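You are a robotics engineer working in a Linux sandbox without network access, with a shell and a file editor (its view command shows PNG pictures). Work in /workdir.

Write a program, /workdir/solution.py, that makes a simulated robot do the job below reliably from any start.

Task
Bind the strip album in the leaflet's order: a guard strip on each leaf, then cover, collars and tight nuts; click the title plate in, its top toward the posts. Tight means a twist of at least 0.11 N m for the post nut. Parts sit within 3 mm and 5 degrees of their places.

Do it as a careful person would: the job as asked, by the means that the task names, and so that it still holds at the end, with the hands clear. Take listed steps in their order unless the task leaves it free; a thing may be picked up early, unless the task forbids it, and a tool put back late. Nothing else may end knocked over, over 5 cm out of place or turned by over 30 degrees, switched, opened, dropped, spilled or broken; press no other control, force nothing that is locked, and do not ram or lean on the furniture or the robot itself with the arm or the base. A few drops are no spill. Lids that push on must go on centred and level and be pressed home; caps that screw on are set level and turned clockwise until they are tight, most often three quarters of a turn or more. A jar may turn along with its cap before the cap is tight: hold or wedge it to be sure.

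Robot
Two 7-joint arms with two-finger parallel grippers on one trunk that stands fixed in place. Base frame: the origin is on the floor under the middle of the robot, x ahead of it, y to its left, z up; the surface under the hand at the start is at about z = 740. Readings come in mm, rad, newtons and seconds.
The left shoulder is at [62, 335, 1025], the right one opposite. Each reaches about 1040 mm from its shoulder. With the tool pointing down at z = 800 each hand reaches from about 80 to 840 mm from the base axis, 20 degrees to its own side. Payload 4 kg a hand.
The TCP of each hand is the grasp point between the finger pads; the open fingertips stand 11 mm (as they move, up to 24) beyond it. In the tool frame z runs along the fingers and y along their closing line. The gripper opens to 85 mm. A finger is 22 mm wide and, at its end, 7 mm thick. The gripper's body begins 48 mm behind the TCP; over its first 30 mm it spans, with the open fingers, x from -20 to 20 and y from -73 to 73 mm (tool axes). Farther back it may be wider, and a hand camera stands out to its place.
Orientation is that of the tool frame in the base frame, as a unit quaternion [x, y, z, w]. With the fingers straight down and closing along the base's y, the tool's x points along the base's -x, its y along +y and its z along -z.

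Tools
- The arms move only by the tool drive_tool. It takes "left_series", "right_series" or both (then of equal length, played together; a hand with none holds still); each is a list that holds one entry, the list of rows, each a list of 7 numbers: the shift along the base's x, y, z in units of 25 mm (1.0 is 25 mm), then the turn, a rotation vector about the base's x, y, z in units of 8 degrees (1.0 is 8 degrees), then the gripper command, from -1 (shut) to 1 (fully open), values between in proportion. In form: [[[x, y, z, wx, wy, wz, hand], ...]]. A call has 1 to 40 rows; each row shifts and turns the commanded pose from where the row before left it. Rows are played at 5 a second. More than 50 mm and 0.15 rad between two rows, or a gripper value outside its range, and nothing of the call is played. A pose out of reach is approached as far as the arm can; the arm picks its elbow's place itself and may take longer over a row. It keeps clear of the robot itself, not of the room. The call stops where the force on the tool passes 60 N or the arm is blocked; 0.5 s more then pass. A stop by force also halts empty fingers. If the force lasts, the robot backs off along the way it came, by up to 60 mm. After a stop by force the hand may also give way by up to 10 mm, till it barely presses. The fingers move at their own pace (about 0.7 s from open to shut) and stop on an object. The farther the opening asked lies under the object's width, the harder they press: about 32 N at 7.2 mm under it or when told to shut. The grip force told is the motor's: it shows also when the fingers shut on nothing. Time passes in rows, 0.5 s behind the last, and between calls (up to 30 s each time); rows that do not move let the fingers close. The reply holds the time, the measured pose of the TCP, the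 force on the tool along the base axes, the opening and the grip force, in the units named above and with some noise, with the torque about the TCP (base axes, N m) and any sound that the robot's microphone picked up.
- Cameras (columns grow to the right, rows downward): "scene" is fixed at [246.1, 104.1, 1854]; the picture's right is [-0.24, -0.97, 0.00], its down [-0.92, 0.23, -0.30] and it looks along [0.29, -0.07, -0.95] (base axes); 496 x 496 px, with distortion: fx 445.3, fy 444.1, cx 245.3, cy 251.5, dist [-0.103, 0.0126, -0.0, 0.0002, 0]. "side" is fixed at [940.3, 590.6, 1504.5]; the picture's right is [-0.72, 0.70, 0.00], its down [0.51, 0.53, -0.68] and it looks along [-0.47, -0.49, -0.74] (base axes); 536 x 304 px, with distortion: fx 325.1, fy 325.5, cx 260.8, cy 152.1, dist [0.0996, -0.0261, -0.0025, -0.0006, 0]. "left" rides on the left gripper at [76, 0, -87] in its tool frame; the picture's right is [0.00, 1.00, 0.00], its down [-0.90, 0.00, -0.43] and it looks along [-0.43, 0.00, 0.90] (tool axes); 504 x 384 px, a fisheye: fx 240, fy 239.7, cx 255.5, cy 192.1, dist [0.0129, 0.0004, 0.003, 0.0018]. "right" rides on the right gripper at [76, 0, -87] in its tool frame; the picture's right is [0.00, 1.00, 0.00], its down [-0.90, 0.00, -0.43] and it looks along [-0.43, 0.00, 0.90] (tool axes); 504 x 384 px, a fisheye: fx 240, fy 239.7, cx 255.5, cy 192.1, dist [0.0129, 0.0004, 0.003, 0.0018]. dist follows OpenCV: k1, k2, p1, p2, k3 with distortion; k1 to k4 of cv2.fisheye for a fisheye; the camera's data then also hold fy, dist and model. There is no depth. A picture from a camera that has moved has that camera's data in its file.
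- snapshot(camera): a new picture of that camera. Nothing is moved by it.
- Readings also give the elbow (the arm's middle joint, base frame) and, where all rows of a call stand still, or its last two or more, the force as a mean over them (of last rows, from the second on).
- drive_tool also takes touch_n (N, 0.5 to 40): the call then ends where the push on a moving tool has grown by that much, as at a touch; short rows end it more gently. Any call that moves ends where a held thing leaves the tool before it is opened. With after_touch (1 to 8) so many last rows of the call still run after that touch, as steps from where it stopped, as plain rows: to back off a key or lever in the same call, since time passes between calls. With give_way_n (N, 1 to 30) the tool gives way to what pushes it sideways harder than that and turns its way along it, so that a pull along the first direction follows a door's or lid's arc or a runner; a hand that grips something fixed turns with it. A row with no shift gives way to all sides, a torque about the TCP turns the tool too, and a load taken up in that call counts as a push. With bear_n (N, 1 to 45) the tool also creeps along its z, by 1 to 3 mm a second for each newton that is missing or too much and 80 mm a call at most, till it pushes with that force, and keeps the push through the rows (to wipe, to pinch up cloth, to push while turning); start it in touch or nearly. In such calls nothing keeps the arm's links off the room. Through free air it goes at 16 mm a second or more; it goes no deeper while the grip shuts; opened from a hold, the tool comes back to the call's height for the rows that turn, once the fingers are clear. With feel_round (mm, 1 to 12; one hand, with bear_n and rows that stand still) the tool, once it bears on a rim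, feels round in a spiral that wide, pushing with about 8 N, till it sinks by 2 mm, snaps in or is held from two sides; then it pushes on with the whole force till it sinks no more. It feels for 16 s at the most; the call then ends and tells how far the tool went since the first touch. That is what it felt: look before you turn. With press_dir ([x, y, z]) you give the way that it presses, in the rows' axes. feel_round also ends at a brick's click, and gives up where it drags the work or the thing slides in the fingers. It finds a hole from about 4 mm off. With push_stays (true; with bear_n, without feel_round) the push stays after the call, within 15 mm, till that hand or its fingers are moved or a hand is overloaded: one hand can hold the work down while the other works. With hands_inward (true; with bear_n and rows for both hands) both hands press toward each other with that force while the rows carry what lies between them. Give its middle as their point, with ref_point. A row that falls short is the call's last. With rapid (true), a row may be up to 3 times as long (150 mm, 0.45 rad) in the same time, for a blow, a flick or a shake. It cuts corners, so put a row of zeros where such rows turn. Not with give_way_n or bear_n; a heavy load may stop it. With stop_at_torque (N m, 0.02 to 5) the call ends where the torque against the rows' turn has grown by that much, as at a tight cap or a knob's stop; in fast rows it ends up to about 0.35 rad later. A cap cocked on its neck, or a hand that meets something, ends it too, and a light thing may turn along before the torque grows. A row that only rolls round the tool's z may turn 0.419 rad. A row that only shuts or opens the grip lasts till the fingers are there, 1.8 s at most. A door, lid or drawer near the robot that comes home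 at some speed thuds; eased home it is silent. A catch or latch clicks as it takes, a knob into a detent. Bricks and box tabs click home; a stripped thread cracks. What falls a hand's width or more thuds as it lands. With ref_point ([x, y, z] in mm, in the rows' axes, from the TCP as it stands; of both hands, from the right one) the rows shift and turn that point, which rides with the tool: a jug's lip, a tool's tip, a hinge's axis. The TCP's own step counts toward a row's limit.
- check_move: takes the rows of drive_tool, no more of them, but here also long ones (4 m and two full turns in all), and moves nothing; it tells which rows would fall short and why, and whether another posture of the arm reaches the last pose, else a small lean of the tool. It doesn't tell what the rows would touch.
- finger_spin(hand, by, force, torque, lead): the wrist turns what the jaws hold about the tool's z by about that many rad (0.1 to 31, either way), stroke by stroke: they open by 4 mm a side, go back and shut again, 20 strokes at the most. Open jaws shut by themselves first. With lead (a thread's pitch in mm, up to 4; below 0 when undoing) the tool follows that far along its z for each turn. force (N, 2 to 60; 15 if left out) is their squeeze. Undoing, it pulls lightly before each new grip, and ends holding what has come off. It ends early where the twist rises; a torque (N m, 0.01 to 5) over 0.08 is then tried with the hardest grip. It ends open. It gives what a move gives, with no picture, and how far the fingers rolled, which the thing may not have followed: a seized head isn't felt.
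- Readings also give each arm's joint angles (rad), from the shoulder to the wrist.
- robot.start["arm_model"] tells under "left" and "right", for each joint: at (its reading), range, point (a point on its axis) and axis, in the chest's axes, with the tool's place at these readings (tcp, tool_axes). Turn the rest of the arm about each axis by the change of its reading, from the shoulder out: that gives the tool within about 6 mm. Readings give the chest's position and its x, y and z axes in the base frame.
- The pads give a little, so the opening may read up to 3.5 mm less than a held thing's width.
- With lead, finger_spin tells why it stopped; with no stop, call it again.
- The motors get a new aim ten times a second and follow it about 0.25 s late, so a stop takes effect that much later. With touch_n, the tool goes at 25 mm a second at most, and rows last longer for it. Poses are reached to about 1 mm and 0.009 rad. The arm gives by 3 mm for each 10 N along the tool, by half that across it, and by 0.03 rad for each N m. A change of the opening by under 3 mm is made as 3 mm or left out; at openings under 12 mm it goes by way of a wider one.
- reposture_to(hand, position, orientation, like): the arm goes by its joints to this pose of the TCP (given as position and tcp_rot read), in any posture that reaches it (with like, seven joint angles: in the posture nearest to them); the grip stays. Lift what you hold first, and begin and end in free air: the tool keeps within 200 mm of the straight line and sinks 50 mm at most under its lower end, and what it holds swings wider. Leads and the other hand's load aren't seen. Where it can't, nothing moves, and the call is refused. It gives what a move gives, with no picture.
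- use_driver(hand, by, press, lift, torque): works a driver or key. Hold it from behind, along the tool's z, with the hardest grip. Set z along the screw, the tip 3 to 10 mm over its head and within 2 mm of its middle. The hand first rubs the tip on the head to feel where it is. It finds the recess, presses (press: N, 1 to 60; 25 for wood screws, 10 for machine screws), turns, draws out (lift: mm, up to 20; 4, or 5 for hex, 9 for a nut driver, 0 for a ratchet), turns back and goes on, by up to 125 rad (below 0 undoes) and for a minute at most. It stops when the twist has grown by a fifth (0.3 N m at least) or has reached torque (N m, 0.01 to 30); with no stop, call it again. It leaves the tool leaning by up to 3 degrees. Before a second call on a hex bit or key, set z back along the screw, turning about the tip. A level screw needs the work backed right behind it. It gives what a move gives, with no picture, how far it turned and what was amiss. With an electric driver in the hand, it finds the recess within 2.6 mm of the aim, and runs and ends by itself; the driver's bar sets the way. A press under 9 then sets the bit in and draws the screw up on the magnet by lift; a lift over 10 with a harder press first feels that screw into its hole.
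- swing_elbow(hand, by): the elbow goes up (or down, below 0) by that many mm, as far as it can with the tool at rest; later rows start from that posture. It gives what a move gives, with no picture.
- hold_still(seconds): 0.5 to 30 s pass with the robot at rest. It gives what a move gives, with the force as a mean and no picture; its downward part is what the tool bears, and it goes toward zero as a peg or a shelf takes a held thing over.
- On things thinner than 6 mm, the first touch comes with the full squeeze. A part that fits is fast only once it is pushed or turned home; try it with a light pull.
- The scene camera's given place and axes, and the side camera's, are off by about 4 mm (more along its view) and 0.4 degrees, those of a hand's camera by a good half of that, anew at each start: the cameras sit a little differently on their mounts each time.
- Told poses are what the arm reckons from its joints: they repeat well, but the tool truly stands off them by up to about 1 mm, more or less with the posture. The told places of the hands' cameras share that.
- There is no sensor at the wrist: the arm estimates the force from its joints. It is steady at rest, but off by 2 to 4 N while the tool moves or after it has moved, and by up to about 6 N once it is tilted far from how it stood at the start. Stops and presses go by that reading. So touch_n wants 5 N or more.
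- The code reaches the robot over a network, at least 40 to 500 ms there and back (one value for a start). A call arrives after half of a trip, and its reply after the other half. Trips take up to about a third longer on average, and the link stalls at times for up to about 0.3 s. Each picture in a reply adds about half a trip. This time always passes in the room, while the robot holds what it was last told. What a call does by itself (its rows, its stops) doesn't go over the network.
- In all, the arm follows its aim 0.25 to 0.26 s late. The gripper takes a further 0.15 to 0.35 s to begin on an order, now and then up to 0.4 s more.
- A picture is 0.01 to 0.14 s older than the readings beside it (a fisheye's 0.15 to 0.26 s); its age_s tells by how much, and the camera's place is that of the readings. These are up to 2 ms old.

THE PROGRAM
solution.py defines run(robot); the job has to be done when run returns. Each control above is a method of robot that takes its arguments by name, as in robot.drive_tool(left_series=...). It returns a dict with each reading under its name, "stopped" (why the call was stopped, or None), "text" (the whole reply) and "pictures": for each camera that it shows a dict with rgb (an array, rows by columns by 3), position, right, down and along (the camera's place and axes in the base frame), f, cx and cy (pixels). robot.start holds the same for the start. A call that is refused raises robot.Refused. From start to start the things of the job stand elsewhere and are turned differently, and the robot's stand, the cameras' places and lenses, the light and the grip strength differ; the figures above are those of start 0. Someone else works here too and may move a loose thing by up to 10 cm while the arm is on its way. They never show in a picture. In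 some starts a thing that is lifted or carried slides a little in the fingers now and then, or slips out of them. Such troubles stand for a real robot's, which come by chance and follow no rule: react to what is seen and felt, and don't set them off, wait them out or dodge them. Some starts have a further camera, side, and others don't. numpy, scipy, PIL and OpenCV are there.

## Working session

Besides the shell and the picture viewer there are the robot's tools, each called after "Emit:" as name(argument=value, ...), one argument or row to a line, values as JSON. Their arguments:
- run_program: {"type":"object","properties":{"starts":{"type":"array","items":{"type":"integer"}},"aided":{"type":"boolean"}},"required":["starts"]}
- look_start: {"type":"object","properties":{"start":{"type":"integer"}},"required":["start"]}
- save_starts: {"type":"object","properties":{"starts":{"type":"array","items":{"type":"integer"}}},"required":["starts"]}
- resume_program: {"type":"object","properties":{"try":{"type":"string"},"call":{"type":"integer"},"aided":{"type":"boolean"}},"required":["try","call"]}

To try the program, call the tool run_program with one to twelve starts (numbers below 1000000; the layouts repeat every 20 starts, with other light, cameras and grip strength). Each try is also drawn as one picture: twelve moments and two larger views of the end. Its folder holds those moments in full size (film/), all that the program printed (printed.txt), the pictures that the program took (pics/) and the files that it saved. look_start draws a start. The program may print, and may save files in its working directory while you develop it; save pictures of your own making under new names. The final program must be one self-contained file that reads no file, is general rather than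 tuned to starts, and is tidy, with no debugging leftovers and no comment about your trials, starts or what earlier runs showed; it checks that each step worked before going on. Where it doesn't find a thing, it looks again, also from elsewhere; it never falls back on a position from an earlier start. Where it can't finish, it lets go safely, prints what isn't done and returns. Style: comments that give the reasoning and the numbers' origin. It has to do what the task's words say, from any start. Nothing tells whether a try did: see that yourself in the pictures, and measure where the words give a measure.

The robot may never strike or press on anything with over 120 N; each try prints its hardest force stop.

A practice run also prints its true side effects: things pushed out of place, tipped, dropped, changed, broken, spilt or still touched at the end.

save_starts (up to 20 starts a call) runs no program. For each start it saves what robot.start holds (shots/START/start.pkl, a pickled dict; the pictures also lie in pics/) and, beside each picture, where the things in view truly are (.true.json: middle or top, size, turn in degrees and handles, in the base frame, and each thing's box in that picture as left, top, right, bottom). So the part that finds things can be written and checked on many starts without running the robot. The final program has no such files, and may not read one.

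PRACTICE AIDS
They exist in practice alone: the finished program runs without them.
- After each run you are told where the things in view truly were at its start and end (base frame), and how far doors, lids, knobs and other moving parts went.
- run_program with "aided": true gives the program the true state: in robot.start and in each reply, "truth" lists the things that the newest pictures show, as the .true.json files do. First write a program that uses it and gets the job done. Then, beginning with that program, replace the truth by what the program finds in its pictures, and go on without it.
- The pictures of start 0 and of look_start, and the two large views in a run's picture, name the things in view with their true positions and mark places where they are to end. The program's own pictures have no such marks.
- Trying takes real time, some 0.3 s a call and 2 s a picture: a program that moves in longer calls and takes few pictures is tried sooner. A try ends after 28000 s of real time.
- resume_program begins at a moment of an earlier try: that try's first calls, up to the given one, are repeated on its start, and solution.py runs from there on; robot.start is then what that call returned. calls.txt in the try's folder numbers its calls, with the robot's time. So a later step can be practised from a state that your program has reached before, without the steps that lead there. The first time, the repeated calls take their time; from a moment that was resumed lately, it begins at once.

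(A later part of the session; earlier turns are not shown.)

View /workdir/v/a.png

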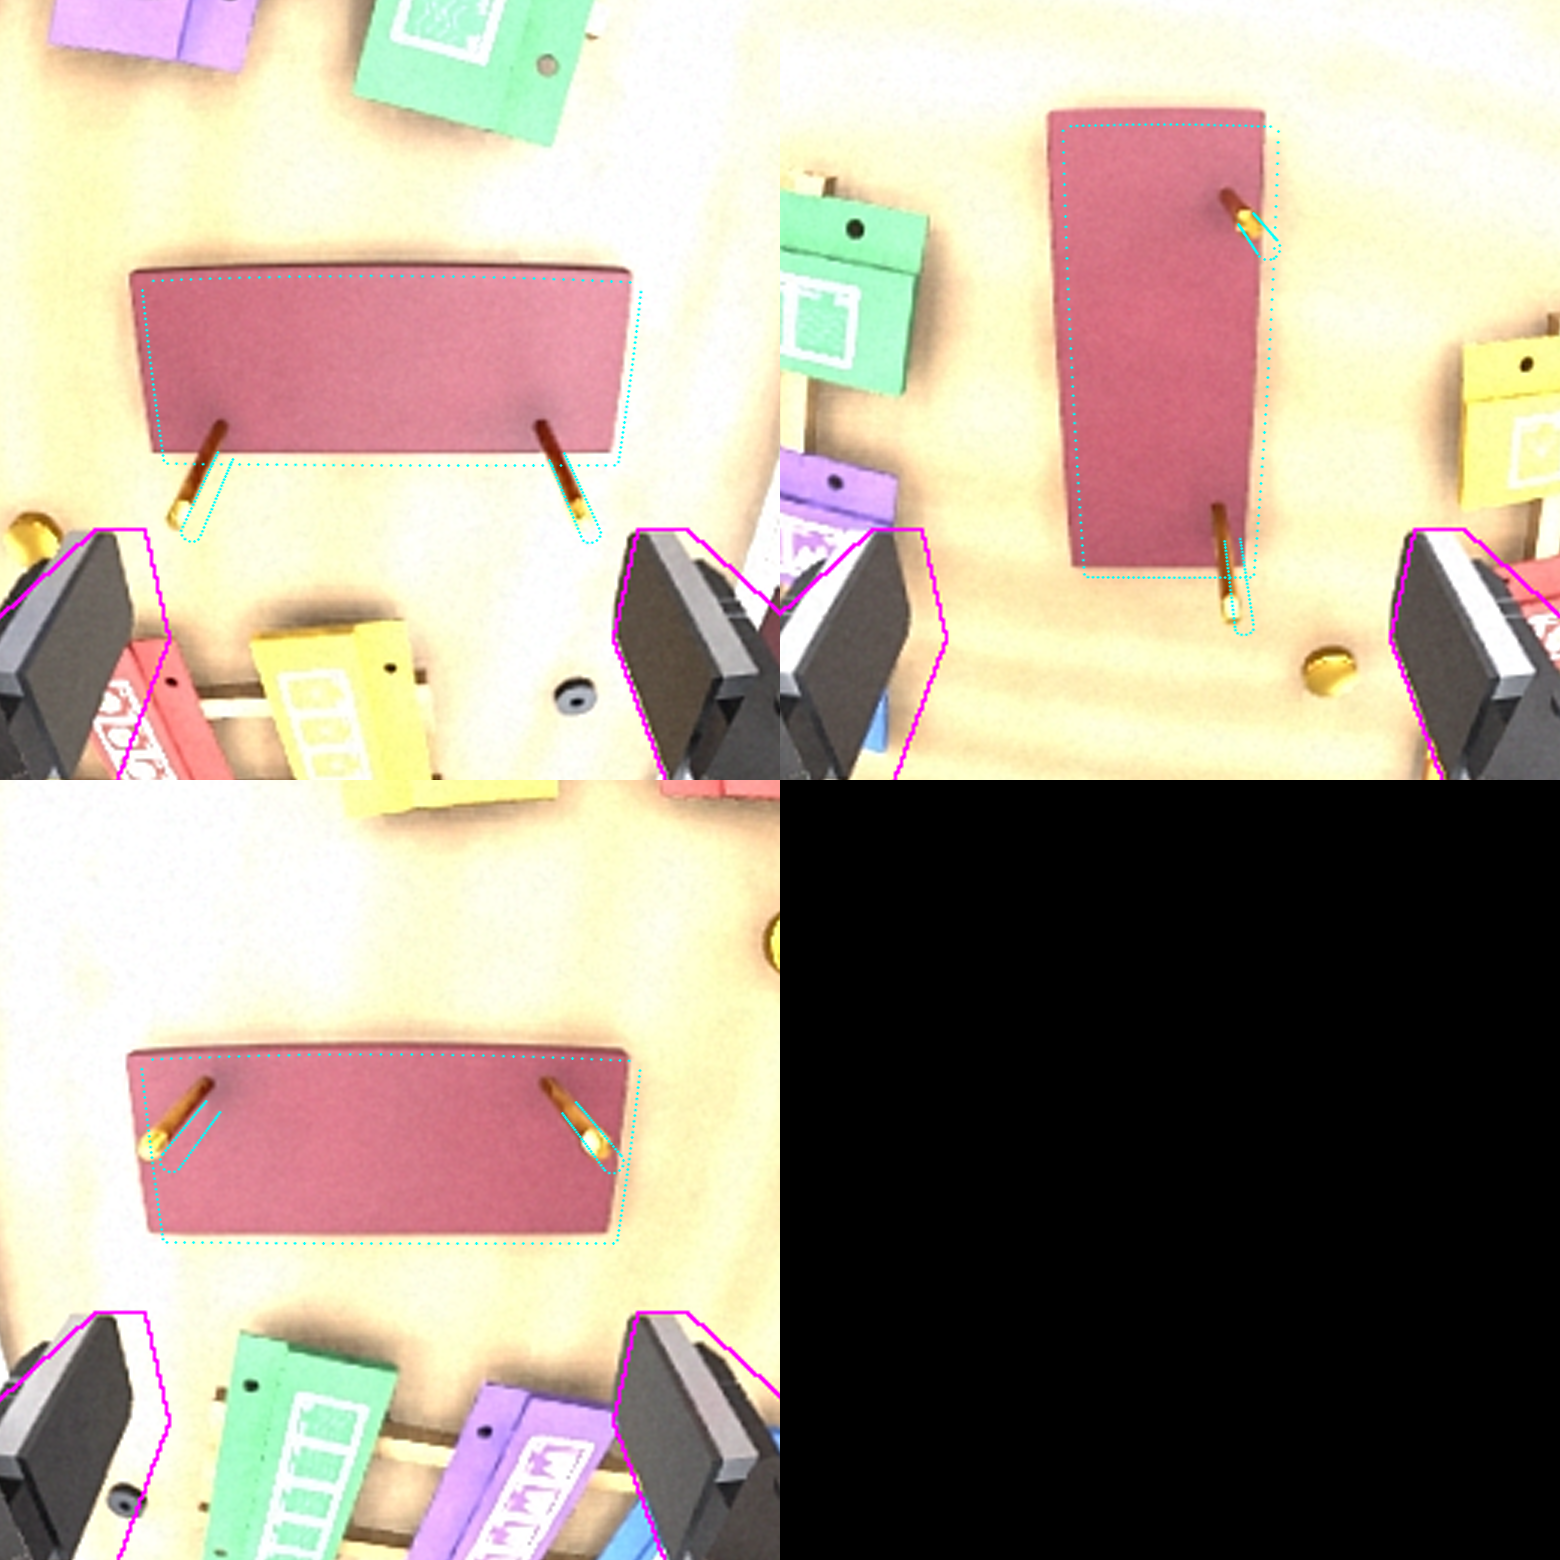

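```bash
cd /workdir && ls -la . src && cat src/a_geo.py src/b_view.py src/c_edges.py
```

```text
.:
total 6284
drwxr-xr-x  8 agent agent    4096 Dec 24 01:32 .
drwxr-xr-x 22 root  root     4096 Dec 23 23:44 ..
-rw-r--r--  1 agent agent   46132 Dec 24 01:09 M.npy
-rw-r--r--  1 agent agent    3785 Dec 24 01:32 MT.pkl
-rw-r--r--  1 agent agent     522 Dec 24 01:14 NUT.pkl
-rw-r--r--  1 agent agent   52177 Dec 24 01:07 TR.pkl
-rw-r--r--  1 agent agent   33523 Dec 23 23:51 all.txt
-rw-r--r--  1 agent agent    1746 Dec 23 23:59 base0.py
-rw-r--r--  1 agent agent    2240 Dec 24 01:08 dev.py
-rw-r--r--  1 agent agent   36179 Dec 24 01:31 found.pkl
-rw-r--r--  1 agent agent    2835 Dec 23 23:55 lib0.py
-rw-r--r--  1 agent agent    6145 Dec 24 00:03 meas.py
-rw-r--r--  1 agent agent     826 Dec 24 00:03 par.pkl
drwxr-xr-x  2 agent agent    4096 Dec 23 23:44 pics
-rw-r--r--  1 agent agent    5600 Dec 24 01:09 plates.pkl
-rw-r--r--  1 agent agent 6075554 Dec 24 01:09 plates2.pkl
drwxr-xr-x 26 agent agent    4096 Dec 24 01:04 runs
drwxr-xr-x 22 agent agent    4096 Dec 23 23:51 shots
-rw-r--r--  1 agent agent   24337 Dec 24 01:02 solution.py
drwxr-xr-x  2 agent agent    4096 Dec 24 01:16 src
drwxr-xr-x  3 agent agent    4096 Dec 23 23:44 start0
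-rw-r--r--  1 agent agent     936 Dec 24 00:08 t1.py
-rw-r--r--  1 agent agent    1180 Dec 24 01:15 t10.py
-rw-r--r--  1 agent agent     516 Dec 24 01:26 t11.py
-rw-r--r--  1 agent agent    1816 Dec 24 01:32 t12.py
-rw-r--r--  1 agent agent    1018 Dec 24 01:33 t13.py
-rw-r--r--  1 agent agent    2186 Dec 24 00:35 t2.py
-rw-r--r--  1 agent agent    1417 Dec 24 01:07 t3.py
-rw-r--r--  1 agent agent     900 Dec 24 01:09 t4.py
-rw-r--r--  1 agent agent    1211 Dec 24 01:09 t5.py
-rw-r--r--  1 agent agent    1559 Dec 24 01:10 t6.py
-rw-r--r--  1 agent agent    1286 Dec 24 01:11 t7.py
-rw-r--r--  1 agent agent    1712 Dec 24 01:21 t8.py
-rw-r--r--  1 agent agent    1138 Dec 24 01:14 t9.py
drwxr-xr-x  2 agent agent    4096 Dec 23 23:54 v
-rw-r--r--  1 agent agent    3818 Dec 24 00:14 x1.py
-rw-r--r--  1 agent agent    4663 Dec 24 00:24 x2.py
-rw-r--r--  1 agent agent    7624 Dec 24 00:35 x3.py
-rw-r--r--  1 agent agent    2717 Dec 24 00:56 x4.py
-rw-r--r--  1 agent agent    1965 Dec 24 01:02 x5.py

src:
total 52
drwxr-xr-x 2 agent agent 4096 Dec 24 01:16 .
drwxr-xr-x 8 agent agent 4096 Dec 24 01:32 ..
-rw-r--r-- 1 agent agent 1800 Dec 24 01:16 a_geo.py
-rw-r--r-- 1 agent agent 5730 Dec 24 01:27 b_view.py
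-rw-r--r-- 1 agent agent 8571 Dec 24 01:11 c_edges.py
-rw-r--r-- 1 agent agent 3395 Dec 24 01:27 d_parts.py
-rw-r--r-- 1 agent agent 3548 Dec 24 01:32 d_sight.py
-rw-r--r-- 1 agent agent 4171 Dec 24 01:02 e_arm.py
-rw-r--r-- 1 agent agent 1608 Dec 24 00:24 z_dev.py
"""Binds the strip album: leaves and guard strips, cover, title plate, collars and nuts."""
import copy
import itertools

import cv2
import numpy as np
from scipy.optimize import linear_sum_assignment
from scipy.spatial.transform import Rotation

# Lengths are in mm and angles in degrees. A pose is a 4 x 4 matrix in the base frame.
TABLE = 740.0
RAIL = 10.0
POSTS = ((-50.0, 20.0), (50.0, 20.0))
POST_R, POST_TOP = 2.5, 65.5
HOLE_R = 3.2
UP = np.array([0.0, 0.0, 1.0])


# ---------------------------------------------------------------- poses

def pose(x=0.0, y=0.0, z=0.0, yaw=0.0):
    return twist([x, y, z, 0, 0, yaw])


def twist(six):
    """The pose given by a shift and a rotation vector."""
    out = np.eye(4)
    out[:3, :3] = cv2.Rodrigues(np.radians(np.array(six[3:], float)))[0]
    out[:3, 3] = six[:3]
    return out


def untwist(t):
    return np.r_[t[:3, 3], Rotation.from_matrix(t[:3, :3]).as_rotvec(degrees=True)]


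def inv(t):
    return np.linalg.inv(t)


def apply(t, points):
    return np.asarray(points, float) @ t[:3, :3].T + t[:3, 3]


def wrap(angle):
    return (angle + 180.0) % 360.0 - 180.0


def yaw_of(t):
    """Taken from the y axis, which stays level when a part or the tool pitches."""
    return np.degrees(np.arctan2(-t[0, 1], t[1, 1]))


def tilt_of(t):
    return np.degrees(np.arccos(min(1.0, abs(t[2, 2]))))


def at_height(t, z):
    out = t.copy()
    out[2, 3] = z
    return out


def apart(a, b):
    return np.hypot(*(a[:2, 3] - b[:2, 3]))


def plane(where, half, step):
    """A grid of points on the x-y plane of a pose, with its rows along y."""
    nx, ny = (int(round(h / step)) for h in half)
    y, x = np.mgrid[-ny:ny + 1, -nx:nx + 1] * float(step)
    return apply(where, np.dstack([x, y, 0 * x]))


DOWN = twist([0, 0, 0, 0, 180, 0])


# ---------------------------------------------------------------- pictures

def reach(gap):
    """How far the fingertips stand beyond the TCP. They swing on 57.5 mm links:
    11 mm when open, 20 at a gap of 56 and 24.5 when nearly shut."""
    return np.sqrt(57.5 ** 2 - (gap / 2 - 5.6) ** 2) - 33.0


class View:
    """A picture with its camera's geometry."""

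    def __init__(self, picture):
        self.rgb = np.asarray(picture["rgb"], np.float32)
        self.focal = np.array([picture["f"], picture.get("fy", picture["f"])])
        self.centre = np.array([picture["cx"], picture["cy"]])
        self.dist = np.r_[np.asarray(picture.get("dist", []), float), np.zeros(5)]
        self.fisheye = picture.get("model") == "fisheye"
        axes = np.array([picture["right"], picture["down"], picture["along"]], float).T
        self.pose = twist([*picture["position"], *Rotation.from_matrix(axes).as_rotvec(degrees=True)])
        self.hand, self.blockers = None, []
        self.clear = np.zeros(self.rgb.shape[:2], np.uint8)
        self.clear[3:-3, 3:-3] = 1

    def project(self, points, camera=None):
        c = apply(inv(self.pose if camera is None else camera), points)
        k = self.dist
        if self.fisheye:
            r = np.hypot(c[..., 0], c[..., 1]) + 1e-9
            t = np.arctan2(r, c[..., 2])
            q = t * t
            xy = c[..., :2] * (t * (1 + q * (k[0] + q * (k[1] + q * (k[2] + q * k[3])))) / r)[..., None]
        else:
            a, b = np.moveaxis(np.clip(c[..., :2] / np.maximum(c[..., 2:], 1.0), -1.3, 1.3), -1, 0)
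            q = a * a + b * b
            s = 1 + q * (k[0] + q * (k[1] + q * k[4]))
            xy = np.stack([a * s + 2 * k[2] * a * b + k[3] * (q + 2 * a * a),
                           b * s + 2 * k[3] * a * b + k[2] * (q + 2 * b * b)], -1)
        return xy * self.focal + self.centre

    def ride(self, hand, mount, gap):
        """Puts the camera on a hand and masks the gripper and the fisheye's dark corners."""
        self.hand, self.pose = hand, hand @ mount
        rows, cols = self.clear.shape
        v, u = np.mgrid[:rows, :cols]
        self.clear[np.hypot(u - self.centre[0], v - self.centre[1]) > 1.08 * self.focal[0]] = 0
        tip, y = reach(gap), gap / 2
        solids = [[(12, y - .7, tip + 1), (12, y + 8.5, tip + 1), (12, y - .7, tip - 39), (12, y + 20, tip - 39)],
                  [(15, y + 3, tip - 36), (15, y + 39, tip - 41), (15, 76, -56), (15, 60, -80), (15, 12, -80)],
                  [(20, y + 1, tip - 42), (20, y + 16, tip - 42), (20, 6, -80), (20, 22, -80)],
                  [(22, 0, -53), (22, 40, -53), (38, 0, -84), (38, 40, -84)]]
        for solid, side in itertools.product(solids, (1, -1)):
            corners = [(s * a, side * b, c) for a, b, c in solid for s in (1, -1)]
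            hull = cv2.convexHull(self.project(apply(hand @ DOWN, corners)).round().astype(np.int32))
            cv2.fillConvexPoly(self.clear, hull, 0)
        return self

    def toned(self, tone):
        """The view in shades of grey, as given by one of the tone functions."""
        out = copy.copy(self)
        out.rgb = np.dstack([np.clip(tone(*np.moveaxis(self.rgb, 2, 0)), 0, 255)] * 3)
        return out

    def sample(self, uv):
        flat = uv.reshape(len(uv), -1, 2).astype(np.float32)
        colour = cv2.remap(self.rgb, flat[..., 0], flat[..., 1], cv2.INTER_CUBIC)
        return np.clip(colour, 0, 255).reshape(*uv.shape[:-1], 3)

    def sees(self, points, uv=None):
        """Which points are in the picture and not behind the gripper or a known box."""
        uv = self.project(points) if uv is None else uv
        pixel = np.clip(uv.round().astype(int), 0, np.array(self.clear.shape[::-1]) - 1)
        ok = self.clear[pixel[..., 1], pixel[..., 0]] > 0
        for where, size in self.blockers:
            ok &= ~behind_box(apply(inv(where), points), apply(inv(where), self.pose[:3, 3]), size, 1.2)
        return ok

    def plan(self, where, half, step):
        """The picture redrawn on the x-y plane of a pose (rows along its y), and where that is valid."""
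        points = plane(where, half, step)
        uv = self.project(points)
        return self.sample(uv), self.sees(points, uv)


def behind_box(points, eye, size, margin):
    """Whether a box that stands centred on z = 0 lies between the points and the eye."""
    high = np.array([size[0] / 2 + margin, size[1] / 2 + margin, size[2]])
    ray = eye - points + 1e-9
    a, b = (high * (-1, -1, 0) - points) / ray, (high - points) / ray
    leaves = np.maximum(a, b).min(-1)
    return (np.minimum(a, b).max(-1) < leaves) & (leaves > 0)


def brass(red, green, blue):
    """Brass mirrors the room, so its brightness is patchy, but its lack of blue is even."""
    return 300 * (1.3 * green - 0.3 * red - blue) / (green + 20)


def white(red, green, blue):
    """White differs most from wood in blue, which is also the last colour to wash out."""
    return blue


def black(red, green, blue):
    """Black plastic shines grey at some angles, so it is told by being neither bright nor warm."""
    return 200 - 0.4 * red - 0.8 * (red - blue)


def paper(red, green, blue):
    """Paper in shade is no brighter than the wood, but it is less warm."""
    return 400 * blue / (red + 20) - 150


def chroma(red, green, blue):
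    """Colour without brightness: the logarithms of red and of blue over green."""
    return np.stack([np.log((red + 8) / (green + 8)), np.log((blue + 8) / (green + 8))], -1)


def toward(colour):
    """The tone that rises from the table's wood toward a colour."""
    a, b = map(float, np.array(colour) / np.hypot(*colour))
    return lambda red, green, blue: 80 + a * (red - green) + b * (blue - green)


# ---------------------------------------------------------------- edge models
# A model maps the camera's place in a part's frame to rows of edge samples. Shade is +1
# where the outside must be the brighter side, -1 for the darker and 0 for either.
POINT, OUT, ALONG, SHADE = slice(0, 3), slice(3, 6), slice(6, 9), 9


def segment(a, b, outward, shade=0, pitch=3.0):
    a, b = np.array(a, float), np.array(b, float)
    length = np.linalg.norm(b - a)
    s = np.linspace(1.2, length - 1.2, max(2, int(length / pitch)))[:, None] / length
    return np.hstack([a + s * (b - a), np.tile([*outward, *(b - a) / length, shade], (len(s), 1))])


def rectangle(half_x, y0, y1, z, shade=0):
    """Ends are sampled more densely than sides: they alone fix the lengthwise place."""
    return np.vstack([segment((-half_x, y0, z), (half_x, y0, z), (0, -1, 0), shade),
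                      segment((-half_x, y1, z), (half_x, y1, z), (0, 1, 0), shade),
                      segment((-half_x, y0, z), (-half_x, y1, z), (-1, 0, 0), shade, 1.8),
                      segment((half_x, y0, z), (half_x, y1, z), (1, 0, 0), shade, 1.8)])


def ring(x, y, z, radius, shade=0, count=16):
    a = (np.arange(count) + 0.5) * 2 * np.pi / count
    out = np.c_[np.cos(a), np.sin(a), 0 * a]
    return np.c_[(x, y, z) + radius * out, out, np.cross(UP, out), 0 * a + shade]


def facing(edges, eye):
    """How wide a wall 1 mm high below each edge looks from the eye; negative if it faces away."""
    to_eye = eye - edges[:, POINT]
    return (to_eye * edges[:, OUT]).sum(1) / np.abs(to_eye[:, 2])


def outline(edges, height, eye):
    """A prism's silhouette: the lower edge where the wall faces the eye, else the upper one."""
    out = edges.copy()
    out[facing(edges, eye) > 0, 2] -= height
    return out


def bore(x, y, z, depth, eye, shade=0):
    """A hole's rim, without the side where its wall shows and blurs into the top face."""
    rim = ring(x, y, z, HOLE_R, shade, 20)
    return rim[-facing(rim, eye) * depth < 0.9]


def flanks(x, y, z0, z1, radius, eye):
    """The two silhouette lines of an upright cylinder."""
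    to_eye = np.array([eye[0] - x, eye[1] - y, 0.0])
    far = np.linalg.norm(to_eye)
    if far < 4 * radius:
        return np.zeros((0, 10))
    lean, lines = radius / far, []
    for side in (1, -1):
        out = (lean * to_eye + side * np.sqrt(1 - lean ** 2) * np.cross(UP, to_eye)) / far
        lines.append(segment((x, y, z0) + radius * out, (x, y, z1) + radius * out, out, 0, 1.8))
    return np.vstack(lines)


# ---------------------------------------------------------------- fitting edge models

class Fit:
    """A fitted pose; support is the share of the visible edge samples that the picture bears out."""

    def __init__(self, where, support, count, fix=None):
        self.pose, self.support, self.count, self.fix = where, support, count, fix


def find_edges(view, camera, where, model, span):
    """Searches span pixels across each visible edge sample. Gives the samples, the pixels
    found, the normals, each edge's polarity, and which searches found anything."""
    edges = model(apply(inv(where), camera[:3, 3]))
    edges = edges[view.sees(apply(where, edges[:, POINT]))]
    if not len(edges):
        return np.zeros((0, 3)), np.zeros((0, 2)), np.zeros((0, 2)), np.zeros(0), np.zeros(0, bool)
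    uv, out, along = (view.project(apply(where, edges[:, POINT] + 0.05 * step), camera)
                      for step in (0, edges[:, OUT], edges[:, ALONG]))
    along = (along - uv) / (np.linalg.norm(along - uv, axis=1)[:, None] + 1e-12)
    normal = along[:, ::-1] * (1, -1)
    normal *= np.sign((normal * (out - uv)).sum(1))[:, None]
    s = np.arange(-span - 1.0, span + 1.01, 0.25)
    line = uv[:, None] + s[:, None] * normal[:, None]
    colour = sum(view.sample(line + k * along[:, None]) for k in (-1.2, 0, 1.2)) / 3
    rise, s = colour[:, 6:] - colour[:, :-6], s[3:-3]
    polarity = np.sign(rise @ (0.2, 0.7, 0.1))
    # Contrast counts relative to the brightness at that place, so shade does not hide an edge.
    strength = np.linalg.norm(rise, axis=2) / np.sqrt(colour.mean((1, 2)) + 20)[:, None]
    a, b, c = strength[:, :-2], strength[:, 1:-1], strength[:, 2:]
    peak = (b >= a) & (b > c) & (b > 0.9) & (polarity[:, 1:-1] * edges[:, SHADE, None] >= 0)
    best = (peak * b / (1 + (s[1:-1] / span) ** 2)).argmax(1)
    row = np.arange(len(uv))
    a, b, c = a[row, best], b[row, best], c[row, best]
    offset = s[best + 1] + 0.125 * np.clip((a - c) / (a - 2 * b + c - 1e-9), -1, 1)
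    return edges[:, POINT], uv + offset[:, None] * normal, normal, polarity[row, best + 1], peak.any(1)


def fit(views, model, guess, sigma, spans=(4, 3, 2, 1.5), mount_sigma=(0,) * 6):
    """Robust least squares of a model's edges on pictures. sigma tells how far the part may be
    from the guess, along and about its own axes; mount_sigma does so for the camera's mount.
    One more unknown takes up bloom: blur shifts every edge toward its dark side."""
    sigma = np.r_[sigma, mount_sigma, 0.4]
    free, x = np.flatnonzero(sigma), np.zeros(13)

    def residuals(x):
        where, fix = guess @ twist(x[:6]), twist(x[6:12])
        return np.concatenate([((view.project(apply(where, p), view.pose @ fix) - uv) * n).sum(1) - x[12] * sign
                               for view, (p, uv, n, sign, _) in zip(views, found)])

    for span in spans:
        found = [find_edges(v, v.pose @ twist(x[6:12]), guess @ twist(x[:6]), model, span) for v in views]
        ok = np.concatenate([f[4] for f in found])
        if ok.sum() < 6:
            return Fit(guess, 0.0, len(ok))
        r = residuals(x)
        slope = np.array([(residuals(x + 1e-3 * np.eye(13)[i]) - r) * 1e3 for i in free]).T
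        for scale in span * np.array([0.7, 0.5, 0.35, 0.3, 0.3]):
            w = 2.0 * ok / (1 + (r / scale) ** 2) ** 2
            step = np.linalg.solve(slope.T @ (slope * w[:, None]) + np.diag(sigma[free] ** -2.0),
                                   -slope.T @ (w * r) - x[free] / sigma[free] ** 2)
            x[free] += step
            r = r + slope @ step
    good = np.split(ok & (np.abs(r) < 0.7), np.cumsum([len(f[4]) for f in found])[:-1])
    support = min(g.sum() / max(len(g), 8) for g in good)
    return Fit(guess @ twist(x[:6]), support, len(ok), twist(x[6:12]))


def edge_field(view, where, half, step, tone):
    """Edges on a plane as vectors whose length levels off at 1, so that an outline counts by how
    complete it is, not by its contrast. Without a tone, the angles are doubled to drop the polarity."""
    image, valid = (view.toned(tone) if tone else view).plan(where, half, step)
    image = cv2.GaussianBlur(image, (0, 0), 0.7)
    gx, gy = (cv2.Sobel(image, cv2.CV_32F, i, 1 - i) / 8 for i in (1, 0))
    power = (gx * gx + gy * gy).sum(2)
    if tone:
        field = -np.dstack([gx[..., 0], gy[..., 0]]) * np.sqrt(3 * power)[..., None]
        faint = 60.0
    else:
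        field = np.dstack([(gx * gx - gy * gy).sum(2), 2 * (gx * gy).sum(2)])
        faint = 0.3 * (cv2.blur(image.mean(2), (7, 7)) + 20)
    field *= (cv2.erode(np.uint8(valid), np.ones((3, 3))) / (power + faint))[..., None]
    return cv2.GaussianBlur(field, (0, 0), 0.6)


def score_map(view, edges, where, half, turns, step, tone=None):
    """For each place within half of a pose: how well level edges match there, and at which turn."""
    radius = int(np.hypot(edges[:, 0], edges[:, 1]).max() / step) + 2
    field = edge_field(view, where @ pose(z=edges[:, 2].max()), np.add(half, radius * step), step, tone)
    best = turn = None
    for angle in turns:
        cell = (apply(pose(yaw=angle), edges[:, POINT])[:, :2] / step).round().astype(int) + radius
        phase = (1 if tone else 2) * (np.arctan2(edges[:, 4], edges[:, 3]) + np.radians(angle))
        template = np.zeros((2 * radius + 1, 2 * radius + 1, 2), np.float32)
        np.add.at(template, (cell[:, 1], cell[:, 0]), np.c_[np.cos(phase), np.sin(phase)] / len(edges))
        score = cv2.matchTemplate(field, template, cv2.TM_CCORR)
        if best is None:
            best, turn = score, np.full(score.shape, float(angle))
        turn[score > best] = angle
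        best = np.maximum(best, score)
    return best, turn


def peak(score, turn, where, step):
    """The highest score of a map and its pose."""
    row, col = np.unravel_index(score.argmax(), score.shape)
    return score[row, col], where @ pose((col - score.shape[1] // 2) * step, (row - score.shape[0] // 2) * step,
                                         0, turn[row, col])
```

```bash
cd /workdir && cat src/d_parts.py src/d_sight.py src/e_arm.py src/z_dev.py dev.py
```

```text
# ---------------------------------------------------------------- the parts
# A part's frame has its origin under its middle, x along it and y toward the posts' side.
# Outlines are drawn 0.2 mm inside the nominal size because the edges are eased.

def leaf_edges(eye):
    body = outline(rectangle(71.8, -27.8, 10.3, 6), 6, eye)
    hinge = outline(rectangle(71.8, 12.5, 27.8, 2), 2, eye)
    return np.vstack([body[body[:, 4] < 0.5], hinge[hinge[:, 4] > -0.5], rectangle(55.3, -22.0, 3.4, 6, -1)]
                     + [bore(x, y, 2, 2, eye) for x, y in POSTS])


def strip_edges(eye):
    return np.vstack([outline(rectangle(71.9, -7.4, 7.4, 4, -1), 0, eye)]
                     + [bore(x, 0, 4, 0, eye, 1) for x, _ in POSTS])


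def cover_edges(eye):
    return np.vstack([outline(rectangle(74.8, -28.8, 28.8, 7), 7, eye), rectangle(29.6, -19.5, 1.6, 7)]
                     + [bore(x, y, 7, 7, eye) for x, y in POSTS])


def board_edges(eye):
    return outline(rectangle(74.8, -29.8, 29.8, 7.7, 1), 7.4, eye)


def post_edges(eye, foot):
    """Both posts above a height. The tip is chamfered over its last 1.2 mm."""
    edges = []
    for x, y in POSTS:
        tip = ring(x, y, POST_TOP - 1.2, POST_R, 0, 12)
        slant = facing(tip, eye)
        edges += [flanks(x, y, foot, POST_TOP - 1, POST_R, eye), tip[(slant < 0.02) & (slant > -1)]]
    return np.vstack(edges)


def plate_edges(eye):
    return outline(rectangle(28.8, -9.7, 9.7, 9), 8.7, eye)


def collar_edges(eye):
    return np.vstack([outline(ring(0, 0, 6, 8.9, 0, 36), 6, eye), ring(0, 0, 6, HOLE_R, 0, 12)])


def nut_edges(eye):
    return outline(ring(0, 0, 8, 10.5, -1, 40), 7.8, eye)


class Kind:
    """A kind of part: its size, its edge model, its chroma less that of the wood, the tone in
    which it stands out, and the height of what it is laid out on."""

    def __init__(self, name, size, edges, colour, tone=None, base=RAIL):
        self.name, self.size, self.edges, self.base = name, size, edges, base
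        self.colour, self.tone = np.array(colour), tone or toward(colour)
        self.length, self.width, self.height = size
        self.round = self.length == self.width
        if self.round:
            self.contour = ring(0, 0, 0.6 * self.height, self.width / 2 + 0.4, 0, 32)
        else:
            self.contour = rectangle(self.length / 2, -self.width / 2, self.width / 2, self.height - 1)

    def turns(self, span, step):
        """Turns up to span either way, so close that the part's ends move by 1.5 steps between them."""
        return [0] if self.round else np.linspace(-span, span, 2 * int(span * self.length / (170 * step) + 1) + 1)


MAROON = (0.37, 0.32)
BOARD = Kind("back board", (150, 60, 8), board_edges, MAROON, base=0)
# In the leaflet's order, from the bottom up.
LEAVES = [Kind(name + " leaf", (144, 56, 6), leaf_edges, colour) for name, colour in (
    ("yellow", (0.01, -0.57)), ("blue", (-0.51, 0.64)), ("red", (0.62, 0.2)),
    ("green", (-0.6, -0.11)), ("orange", (0.29, -0.31)), ("purple", (0.1, 0.75)))]
STRIP = Kind("guard strip", (144, 15, 4), strip_edges, (-0.13, 0.2), white)
COVER = Kind("cover", (150, 58, 7), cover_edges, MAROON)
PLATE = Kind("title plate", (58, 20, 9), plate_edges, (0.09, -0.66), brass)
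COLLAR = Kind("collar", (18, 18, 6), collar_edges, (-0.1, 0.2), black, 0)
NUT = Kind("nut", (21, 21, 11), nut_edges, (0.08, -0.62), brass, 0)


# ---------------------------------------------------------------- finding things from afar

def outside(points, where, size):
    """The level distance of points from a box's footprint; negative inside it."""
    over = np.abs(apply(inv(where), points)[..., :2]) - np.array(size[:2]) / 2
    return np.linalg.norm(np.maximum(over, 0), axis=-1) + np.minimum(over.max(-1), 0)


def sight(views, contour, turns, tone, where, half, most, taken=(), step=2.5):
    """The places outside the taken boxes where at least two views show a contour, the best first.
    Each comes with its score and with the pose that each view gives it. The fixed camera may be
    30 mm off, and all its pictures count as one view."""
    half = np.round(np.array(half) / step) * step
    scores, turned = (np.array(a) for a in zip(*(score_map(v, contour, where, half, turns, step, tone) for v in views)))
    fixed = np.array([v.hand is None for v in views])
    slack = np.where(fixed, 30.0, 5.0)
    near = np.array([cv2.dilate(s, np.ones((2 * int(d / step) + 1,) * 2)) for s, d in zip(scores, slack)])
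    second = np.sort([*near[~fixed], near[fixed].max(0, initial=0)], 0)[-2]
    trusted = scores * np.where(fixed, 0.7, 1.0)[:, None, None]
    total = (second + trusted.max(0)) / 2
    turn = np.take_along_axis(turned, trusted.argmax(0)[None], 0)[0]
    points = plane(where, half, step)
    for box in taken:
        total[outside(points, *box) < 4] = 0
    finds = []
    for _ in range(most):
        score, found = peak(total, turn, where, step)
        off = outside(points, found, (0, 0))
        seen = [(v, *peak(s * (off <= d), t, where, step)) for v, s, t, d in zip(views, scores, turned, slack)]
        finds.append((score, found, [(v, p) for v, s, p in seen if s > 0.75 * score]))
        size = 2 * np.abs(contour[:, :2]).max(0)
        total[outside(points, found, size) < size.min() / 2 - 2] = 0
    return finds


def colour_of(kind, sightings):
    """A thing's chroma less that of the wood around it, which takes out the camera's cast. Only the
    half of its face without print or gloss counts. Washed-out views hardly do: they show orange as yellow."""
    colours, weights = [np.zeros(2)], [1e-3]
    for view, where in sightings:
        face, _ = view.plan(where @ pose(z=kind.height - 1), (0.46 * kind.length - 3, 0.46 * kind.width - 3), 2)
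        face = chroma(*face.reshape(-1, 3).T)
        face = face[np.argsort(face @ kind.colour)[len(face) // 2:]]
        around, wood = view.plan(at_height(where, TABLE), (200, 200), 6)
        red, green, blue = np.moveaxis(around, 2, 0)
        wood &= (blue <= green) & (green <= red + 5) & (green > 0.7 * red) & (blue > 0.5 * green)
        if wood.any():
            colours.append(np.median(face, 0) - np.median(chroma(*around[wood].T), 0))
            weights.append(0.02 if np.median(red[wood]) > 215 else 1.0)
    return np.average(colours, 0, weights)


def find(kind, views, where, half, most, taken):
    """Likely poses of parts of a kind, each with a merit from its outline and colour, the best first.
    A paint's chroma varies by 0.1 with the light, that of brass by 0.25."""
    step, leeway = 4.0 if kind.width > 50 else 2.5, 0.25 if kind.tone is brass else 0.1
    finds = sight(views, kind.contour, kind.turns(90, step), kind.tone, where, half, most + 3, taken, step)
    rated = [(score - max(0.0, np.linalg.norm(colour_of(kind, seen) - kind.colour) - leeway), found)
             for score, found, seen in finds]
    return sorted(rated, key=lambda item: -item[0])[:most]


# ---------------------------------------------------------------- the arms

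class Trouble(Exception):
    """A step did not work out."""


class Arm:
    """One arm. Its poses are those of the hand: the TCP with z up, the camera on its -x side
    and the fingers closing along its y."""

    def __init__(self, robot, name):
        self.robot, self.name = robot, name
        self.side = 1 if name == "left" else -1
        self.shoulder = np.array([62.0, 335.0 * self.side])
        self.read(robot.start)
        self.aim, self.readings, self.order = self.pose, 1, self.gap
        self.mount = inv(self.pose) @ View(robot.start["pictures"][name]).pose

    def read(self, reply):
        tool = np.eye(4)
        tool[:3, :3] = Rotation.from_quat(reply[self.name + "_tcp_rot"]).as_matrix()
        tool[:3, 3] = reply[self.name + "_position"]
        self.pose = tool @ DOWN
        self.gap = reply[self.name + "_finger_gap"]
        self.wrist = -self.side * np.degrees(reply[self.name + "_joint angles"][6])
        self.force = np.array(reply[self.name + "_force"], float)
        self.stopped, self.text = reply.get("stopped"), reply.get("text", "")

    def look(self):
        """The camera's place is derived from the hand's reading: its told place wanders 1 mm against that."""
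        picture = self.robot.snapshot(camera=self.name)["pictures"][self.name]
        return View(picture).ride(self.pose, self.mount, self.gap)

    def easy_yaw(self, where):
        """The wrist is in the middle of its range when the camera is on the side away from the shoulder."""
        x, y = where[:2, 3] - self.shoulder
        return np.degrees(np.arctan2(y, x)) - 180.0

    def strain(self, where):
        return abs(wrap(yaw_of(where) - self.easy_yaw(where)))

    def _state(self, where):
        """Place, yaw, pitch and roll. Yaw is counted from the wrist's middle, so no turn crosses its stop."""
        yaw, pitch, roll = Rotation.from_matrix(where[:3, :3]).as_euler("ZYX", degrees=True)
        easy = self.easy_yaw(where)
        return np.r_[where[:3, 3], easy + wrap(yaw - easy), pitch, roll]

    def move(self, *targets, gap=None, step=40.0, rest=1, **options):
        """Goes through the targets in straight lines of at most step mm and 8 degrees a row."""
        self.order = self.order if gap is None else gap
        grip = float(np.clip(self.order / 42.5 - 1, -1, 1))
        rows, last, state = [], self.aim, self._state(self.aim)
        wound = self.easy_yaw(last) + self.wrist
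        state[3] = wound + wrap(state[3] - wound)
        for target in targets:
            goal = self._state(target)
            change = goal - state
            count = int(max(np.linalg.norm(change[:3]) / step, np.linalg.norm(change[3:]) / 8.0)) + 1
            for between in np.linspace(state, goal, count + 1)[1:]:
                now = twist([*between[:3], *Rotation.from_euler("ZYX", between[3:], True).as_rotvec(degrees=True)])
                rows.append([*map(float, (now - last)[:3, 3] / 25), *map(float, untwist(now @ inv(last))[3:] / 8), grip])
                last = now
            state = goal
        rows += [[0.0] * 6 + [grip]] * rest
        for first in range(0, len(rows), 40):
            self.read(self.robot.drive_tool(**{self.name + "_series": [rows[first:first + 40]]}, **options))
            if self.stopped:
                break
        # Rows add to the commanded pose, which is not told. It restarts from the tool's place after
        # a stop or a guarded call; as the tool settles up to 0.5 mm off it, readings are averaged.
        off = untwist(inv(last) @ self.pose)
        astray = np.linalg.norm(off[:3]) > 4 or np.linalg.norm(off[3:]) > 3
        if options:
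            self.aim, self.readings = (at_height(last, self.pose[2, 3]) if self.stopped else last), 0
            return
        self.readings = 1 if self.stopped or astray else min(self.readings + 1, 6)
        self.aim = last @ twist(off / self.readings)
        if self.stopped or astray:
            raise Trouble(f"the {self.name} arm did not get there ({self.stopped or 'fell short'})")

    def jaws(self, gap):
        self.move(gap=gap, rest=2)


import pickle as _pk, glob as _gl, os as _os
from PIL import Image as _Im
REPLAY=None
def _load(run):
    d=_gl.glob(f'/workdir/runs/{run}*')[0]; f=open(d+'/log.pkl','rb'); L=[]
    while True:
        try: L.append(_pk.load(f))
        except Exception: break
    return L
def _full(rep):
    rep=dict(rep); rep['pictures']={c:dict(p,rgb=cv2.imdecode(p['png'],1)) for c,p in rep['pictures'].items()}; return rep
class _Rec:
    def __init__(s, r):
        s._r=r; s.old=_load(REPLAY[0])[:REPLAY[1]+1] if REPLAY else []
        s.start=_full(s.old[0][2]) if s.old else r.start
        s.Refused=r.Refused; s.n=0; s.f=open('log.pkl','wb'); s._put('start',{},s.start)
    def _put(s,name,kw,rep):
        d={k:v for k,v in rep.items() if k!='pictures'}
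        d['pictures']={c:dict({k:v for k,v in p.items() if k!='rgb'},png=cv2.imencode('.png',np.asarray(p['rgb'],np.uint8))[1]) for c,p in (rep.get('pictures') or {}).items()}
        _pk.dump((name,kw,d),s.f); s.f.flush()
    def __getattr__(s,name):
        def g(**kw):
            if s.n+1<len(s.old):
                assert s.old[s.n+1][0]==name,(s.n+1,name,s.old[s.n+1][0]); rep=_full(s.old[s.n+1][2])
            else: rep=getattr(s._r,name)(**kw)
            s.n+=1; s._put(name,kw,rep); s.last=rep; return rep
        return g
def fmt(T): return '[%.2f %.2f %.2f yaw %.2f tilt %.2f]'%(*T[:3,3],yaw_of(T),tilt_of(T))
def six(T): return str(untwist(T).round(2).tolist())
def extra(t): return ' | '.join(l for l in t.split('\n') if not l.startswith(('left','right','chest','clock')))
_run=run
def run(robot):
    global R
    R=_Rec(robot); _run(R)
import sys; sys.path.insert(0,'/workdir')
from lib0 import *
import glob as _g
for _f in sorted(_g.glob('/workdir/src/[a-y]_*.py')): exec(compile(open(_f).read(),_f,'exec'))
def qpose(p,q):
    t=np.eye(4); t[:3,:3]=Rotation.from_quat(q).as_matrix(); t[:3,3]=p; return t
def mount_of(s,h):
    d=load(s); return inv(qpose(d[h+'_position'],d[h+'_tcp_rot']))@View(d['pictures'][h]).told
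def draw(v,items,k=2,mask=True):
    im=v.rgb.astype(np.uint8).copy()
    if mask: im[cv2.morphologyEx(v.clear,cv2.MORPH_GRADIENT,np.ones((2,2)))>0]=(255,0,255)
    im=up(im,k).copy()
    for model,T in items:
        e=model(apply(inv(T),v.pose[:3,3])); P=apply(T,e[:,:3]); ok=v.sees(P)
        for u in v.project(P[ok]): cv2.circle(im,tuple(((u*k+(k-1)/2)*16).astype(int).tolist()),12,(0,255,255),-1,cv2.LINE_AA,4)
    return im
def fmt(T): return '[%.2f %.2f %.2f yaw %.2f tilt %.2f]'%(*T[:3,3],yaw_of(T),tilt_of(T))
def log(run):
    f=open(_g.glob(f'/workdir/runs/{run}*/**/log.pkl',recursive=True)[0],'rb'); out=[]
    while True:
        try: out.append(pickle.load(f))
        except EOFError: return out
def lpic(L,i,c=None):
    P=L[i][2]['pictures']; p=dict(P[c] if c else list(P.values())[0]); p['rgb']=cv2.imdecode(p['png'],1); return p
np.set_printoptions(suppress=True,linewidth=200)
def lview(L,i,mount):
    c,=L[i][2]['pictures']; j=i
    while c+'_position' not in L[j][2]: j-=1
    r=L[j][2]; return View(lpic(L,i)).ride(qpose(r[c+'_position'],r[c+'_tcp_rot'])@DOWN,mount,r[c+'_finger_gap'])
def crop(v,P,h=40,k=5,im=None):
    u=v.project(np.array(P,float)).round().astype(int); a=np.pad(v.rgb.astype(np.uint8),((h,h),(h,h),(0,0)))
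    return up(a[u[1]:u[1]+2*h,u[0]:u[0]+2*h],k)
def dcrop(v,items,P,h=40,k=5):
    u=v.project(np.array(P,float)).round().astype(int).clip(0,[503,383])*k; a=np.pad(draw(v,items,k),((h*k,h*k),(h*k,h*k),(0,0)))
    return a[u[1]:u[1]+2*h*k,u[0]:u[0]+2*h*k]
def log(run):
    f=open(f'/workdir/runs/{run}/log.pkl','rb'); out=[]
    while True:
        try: out.append(pickle.load(f))
        except Exception: return out
def snaps(L): return [i for i,(n,k,r) in enumerate(L) if n=='snapshot']
def mount0(L,h):
    r=L[0][2]; return inv(qpose(r[h+'_position'],r[h+'_tcp_rot'])@DOWN)@View(lpic(L,0,h)).pose
```

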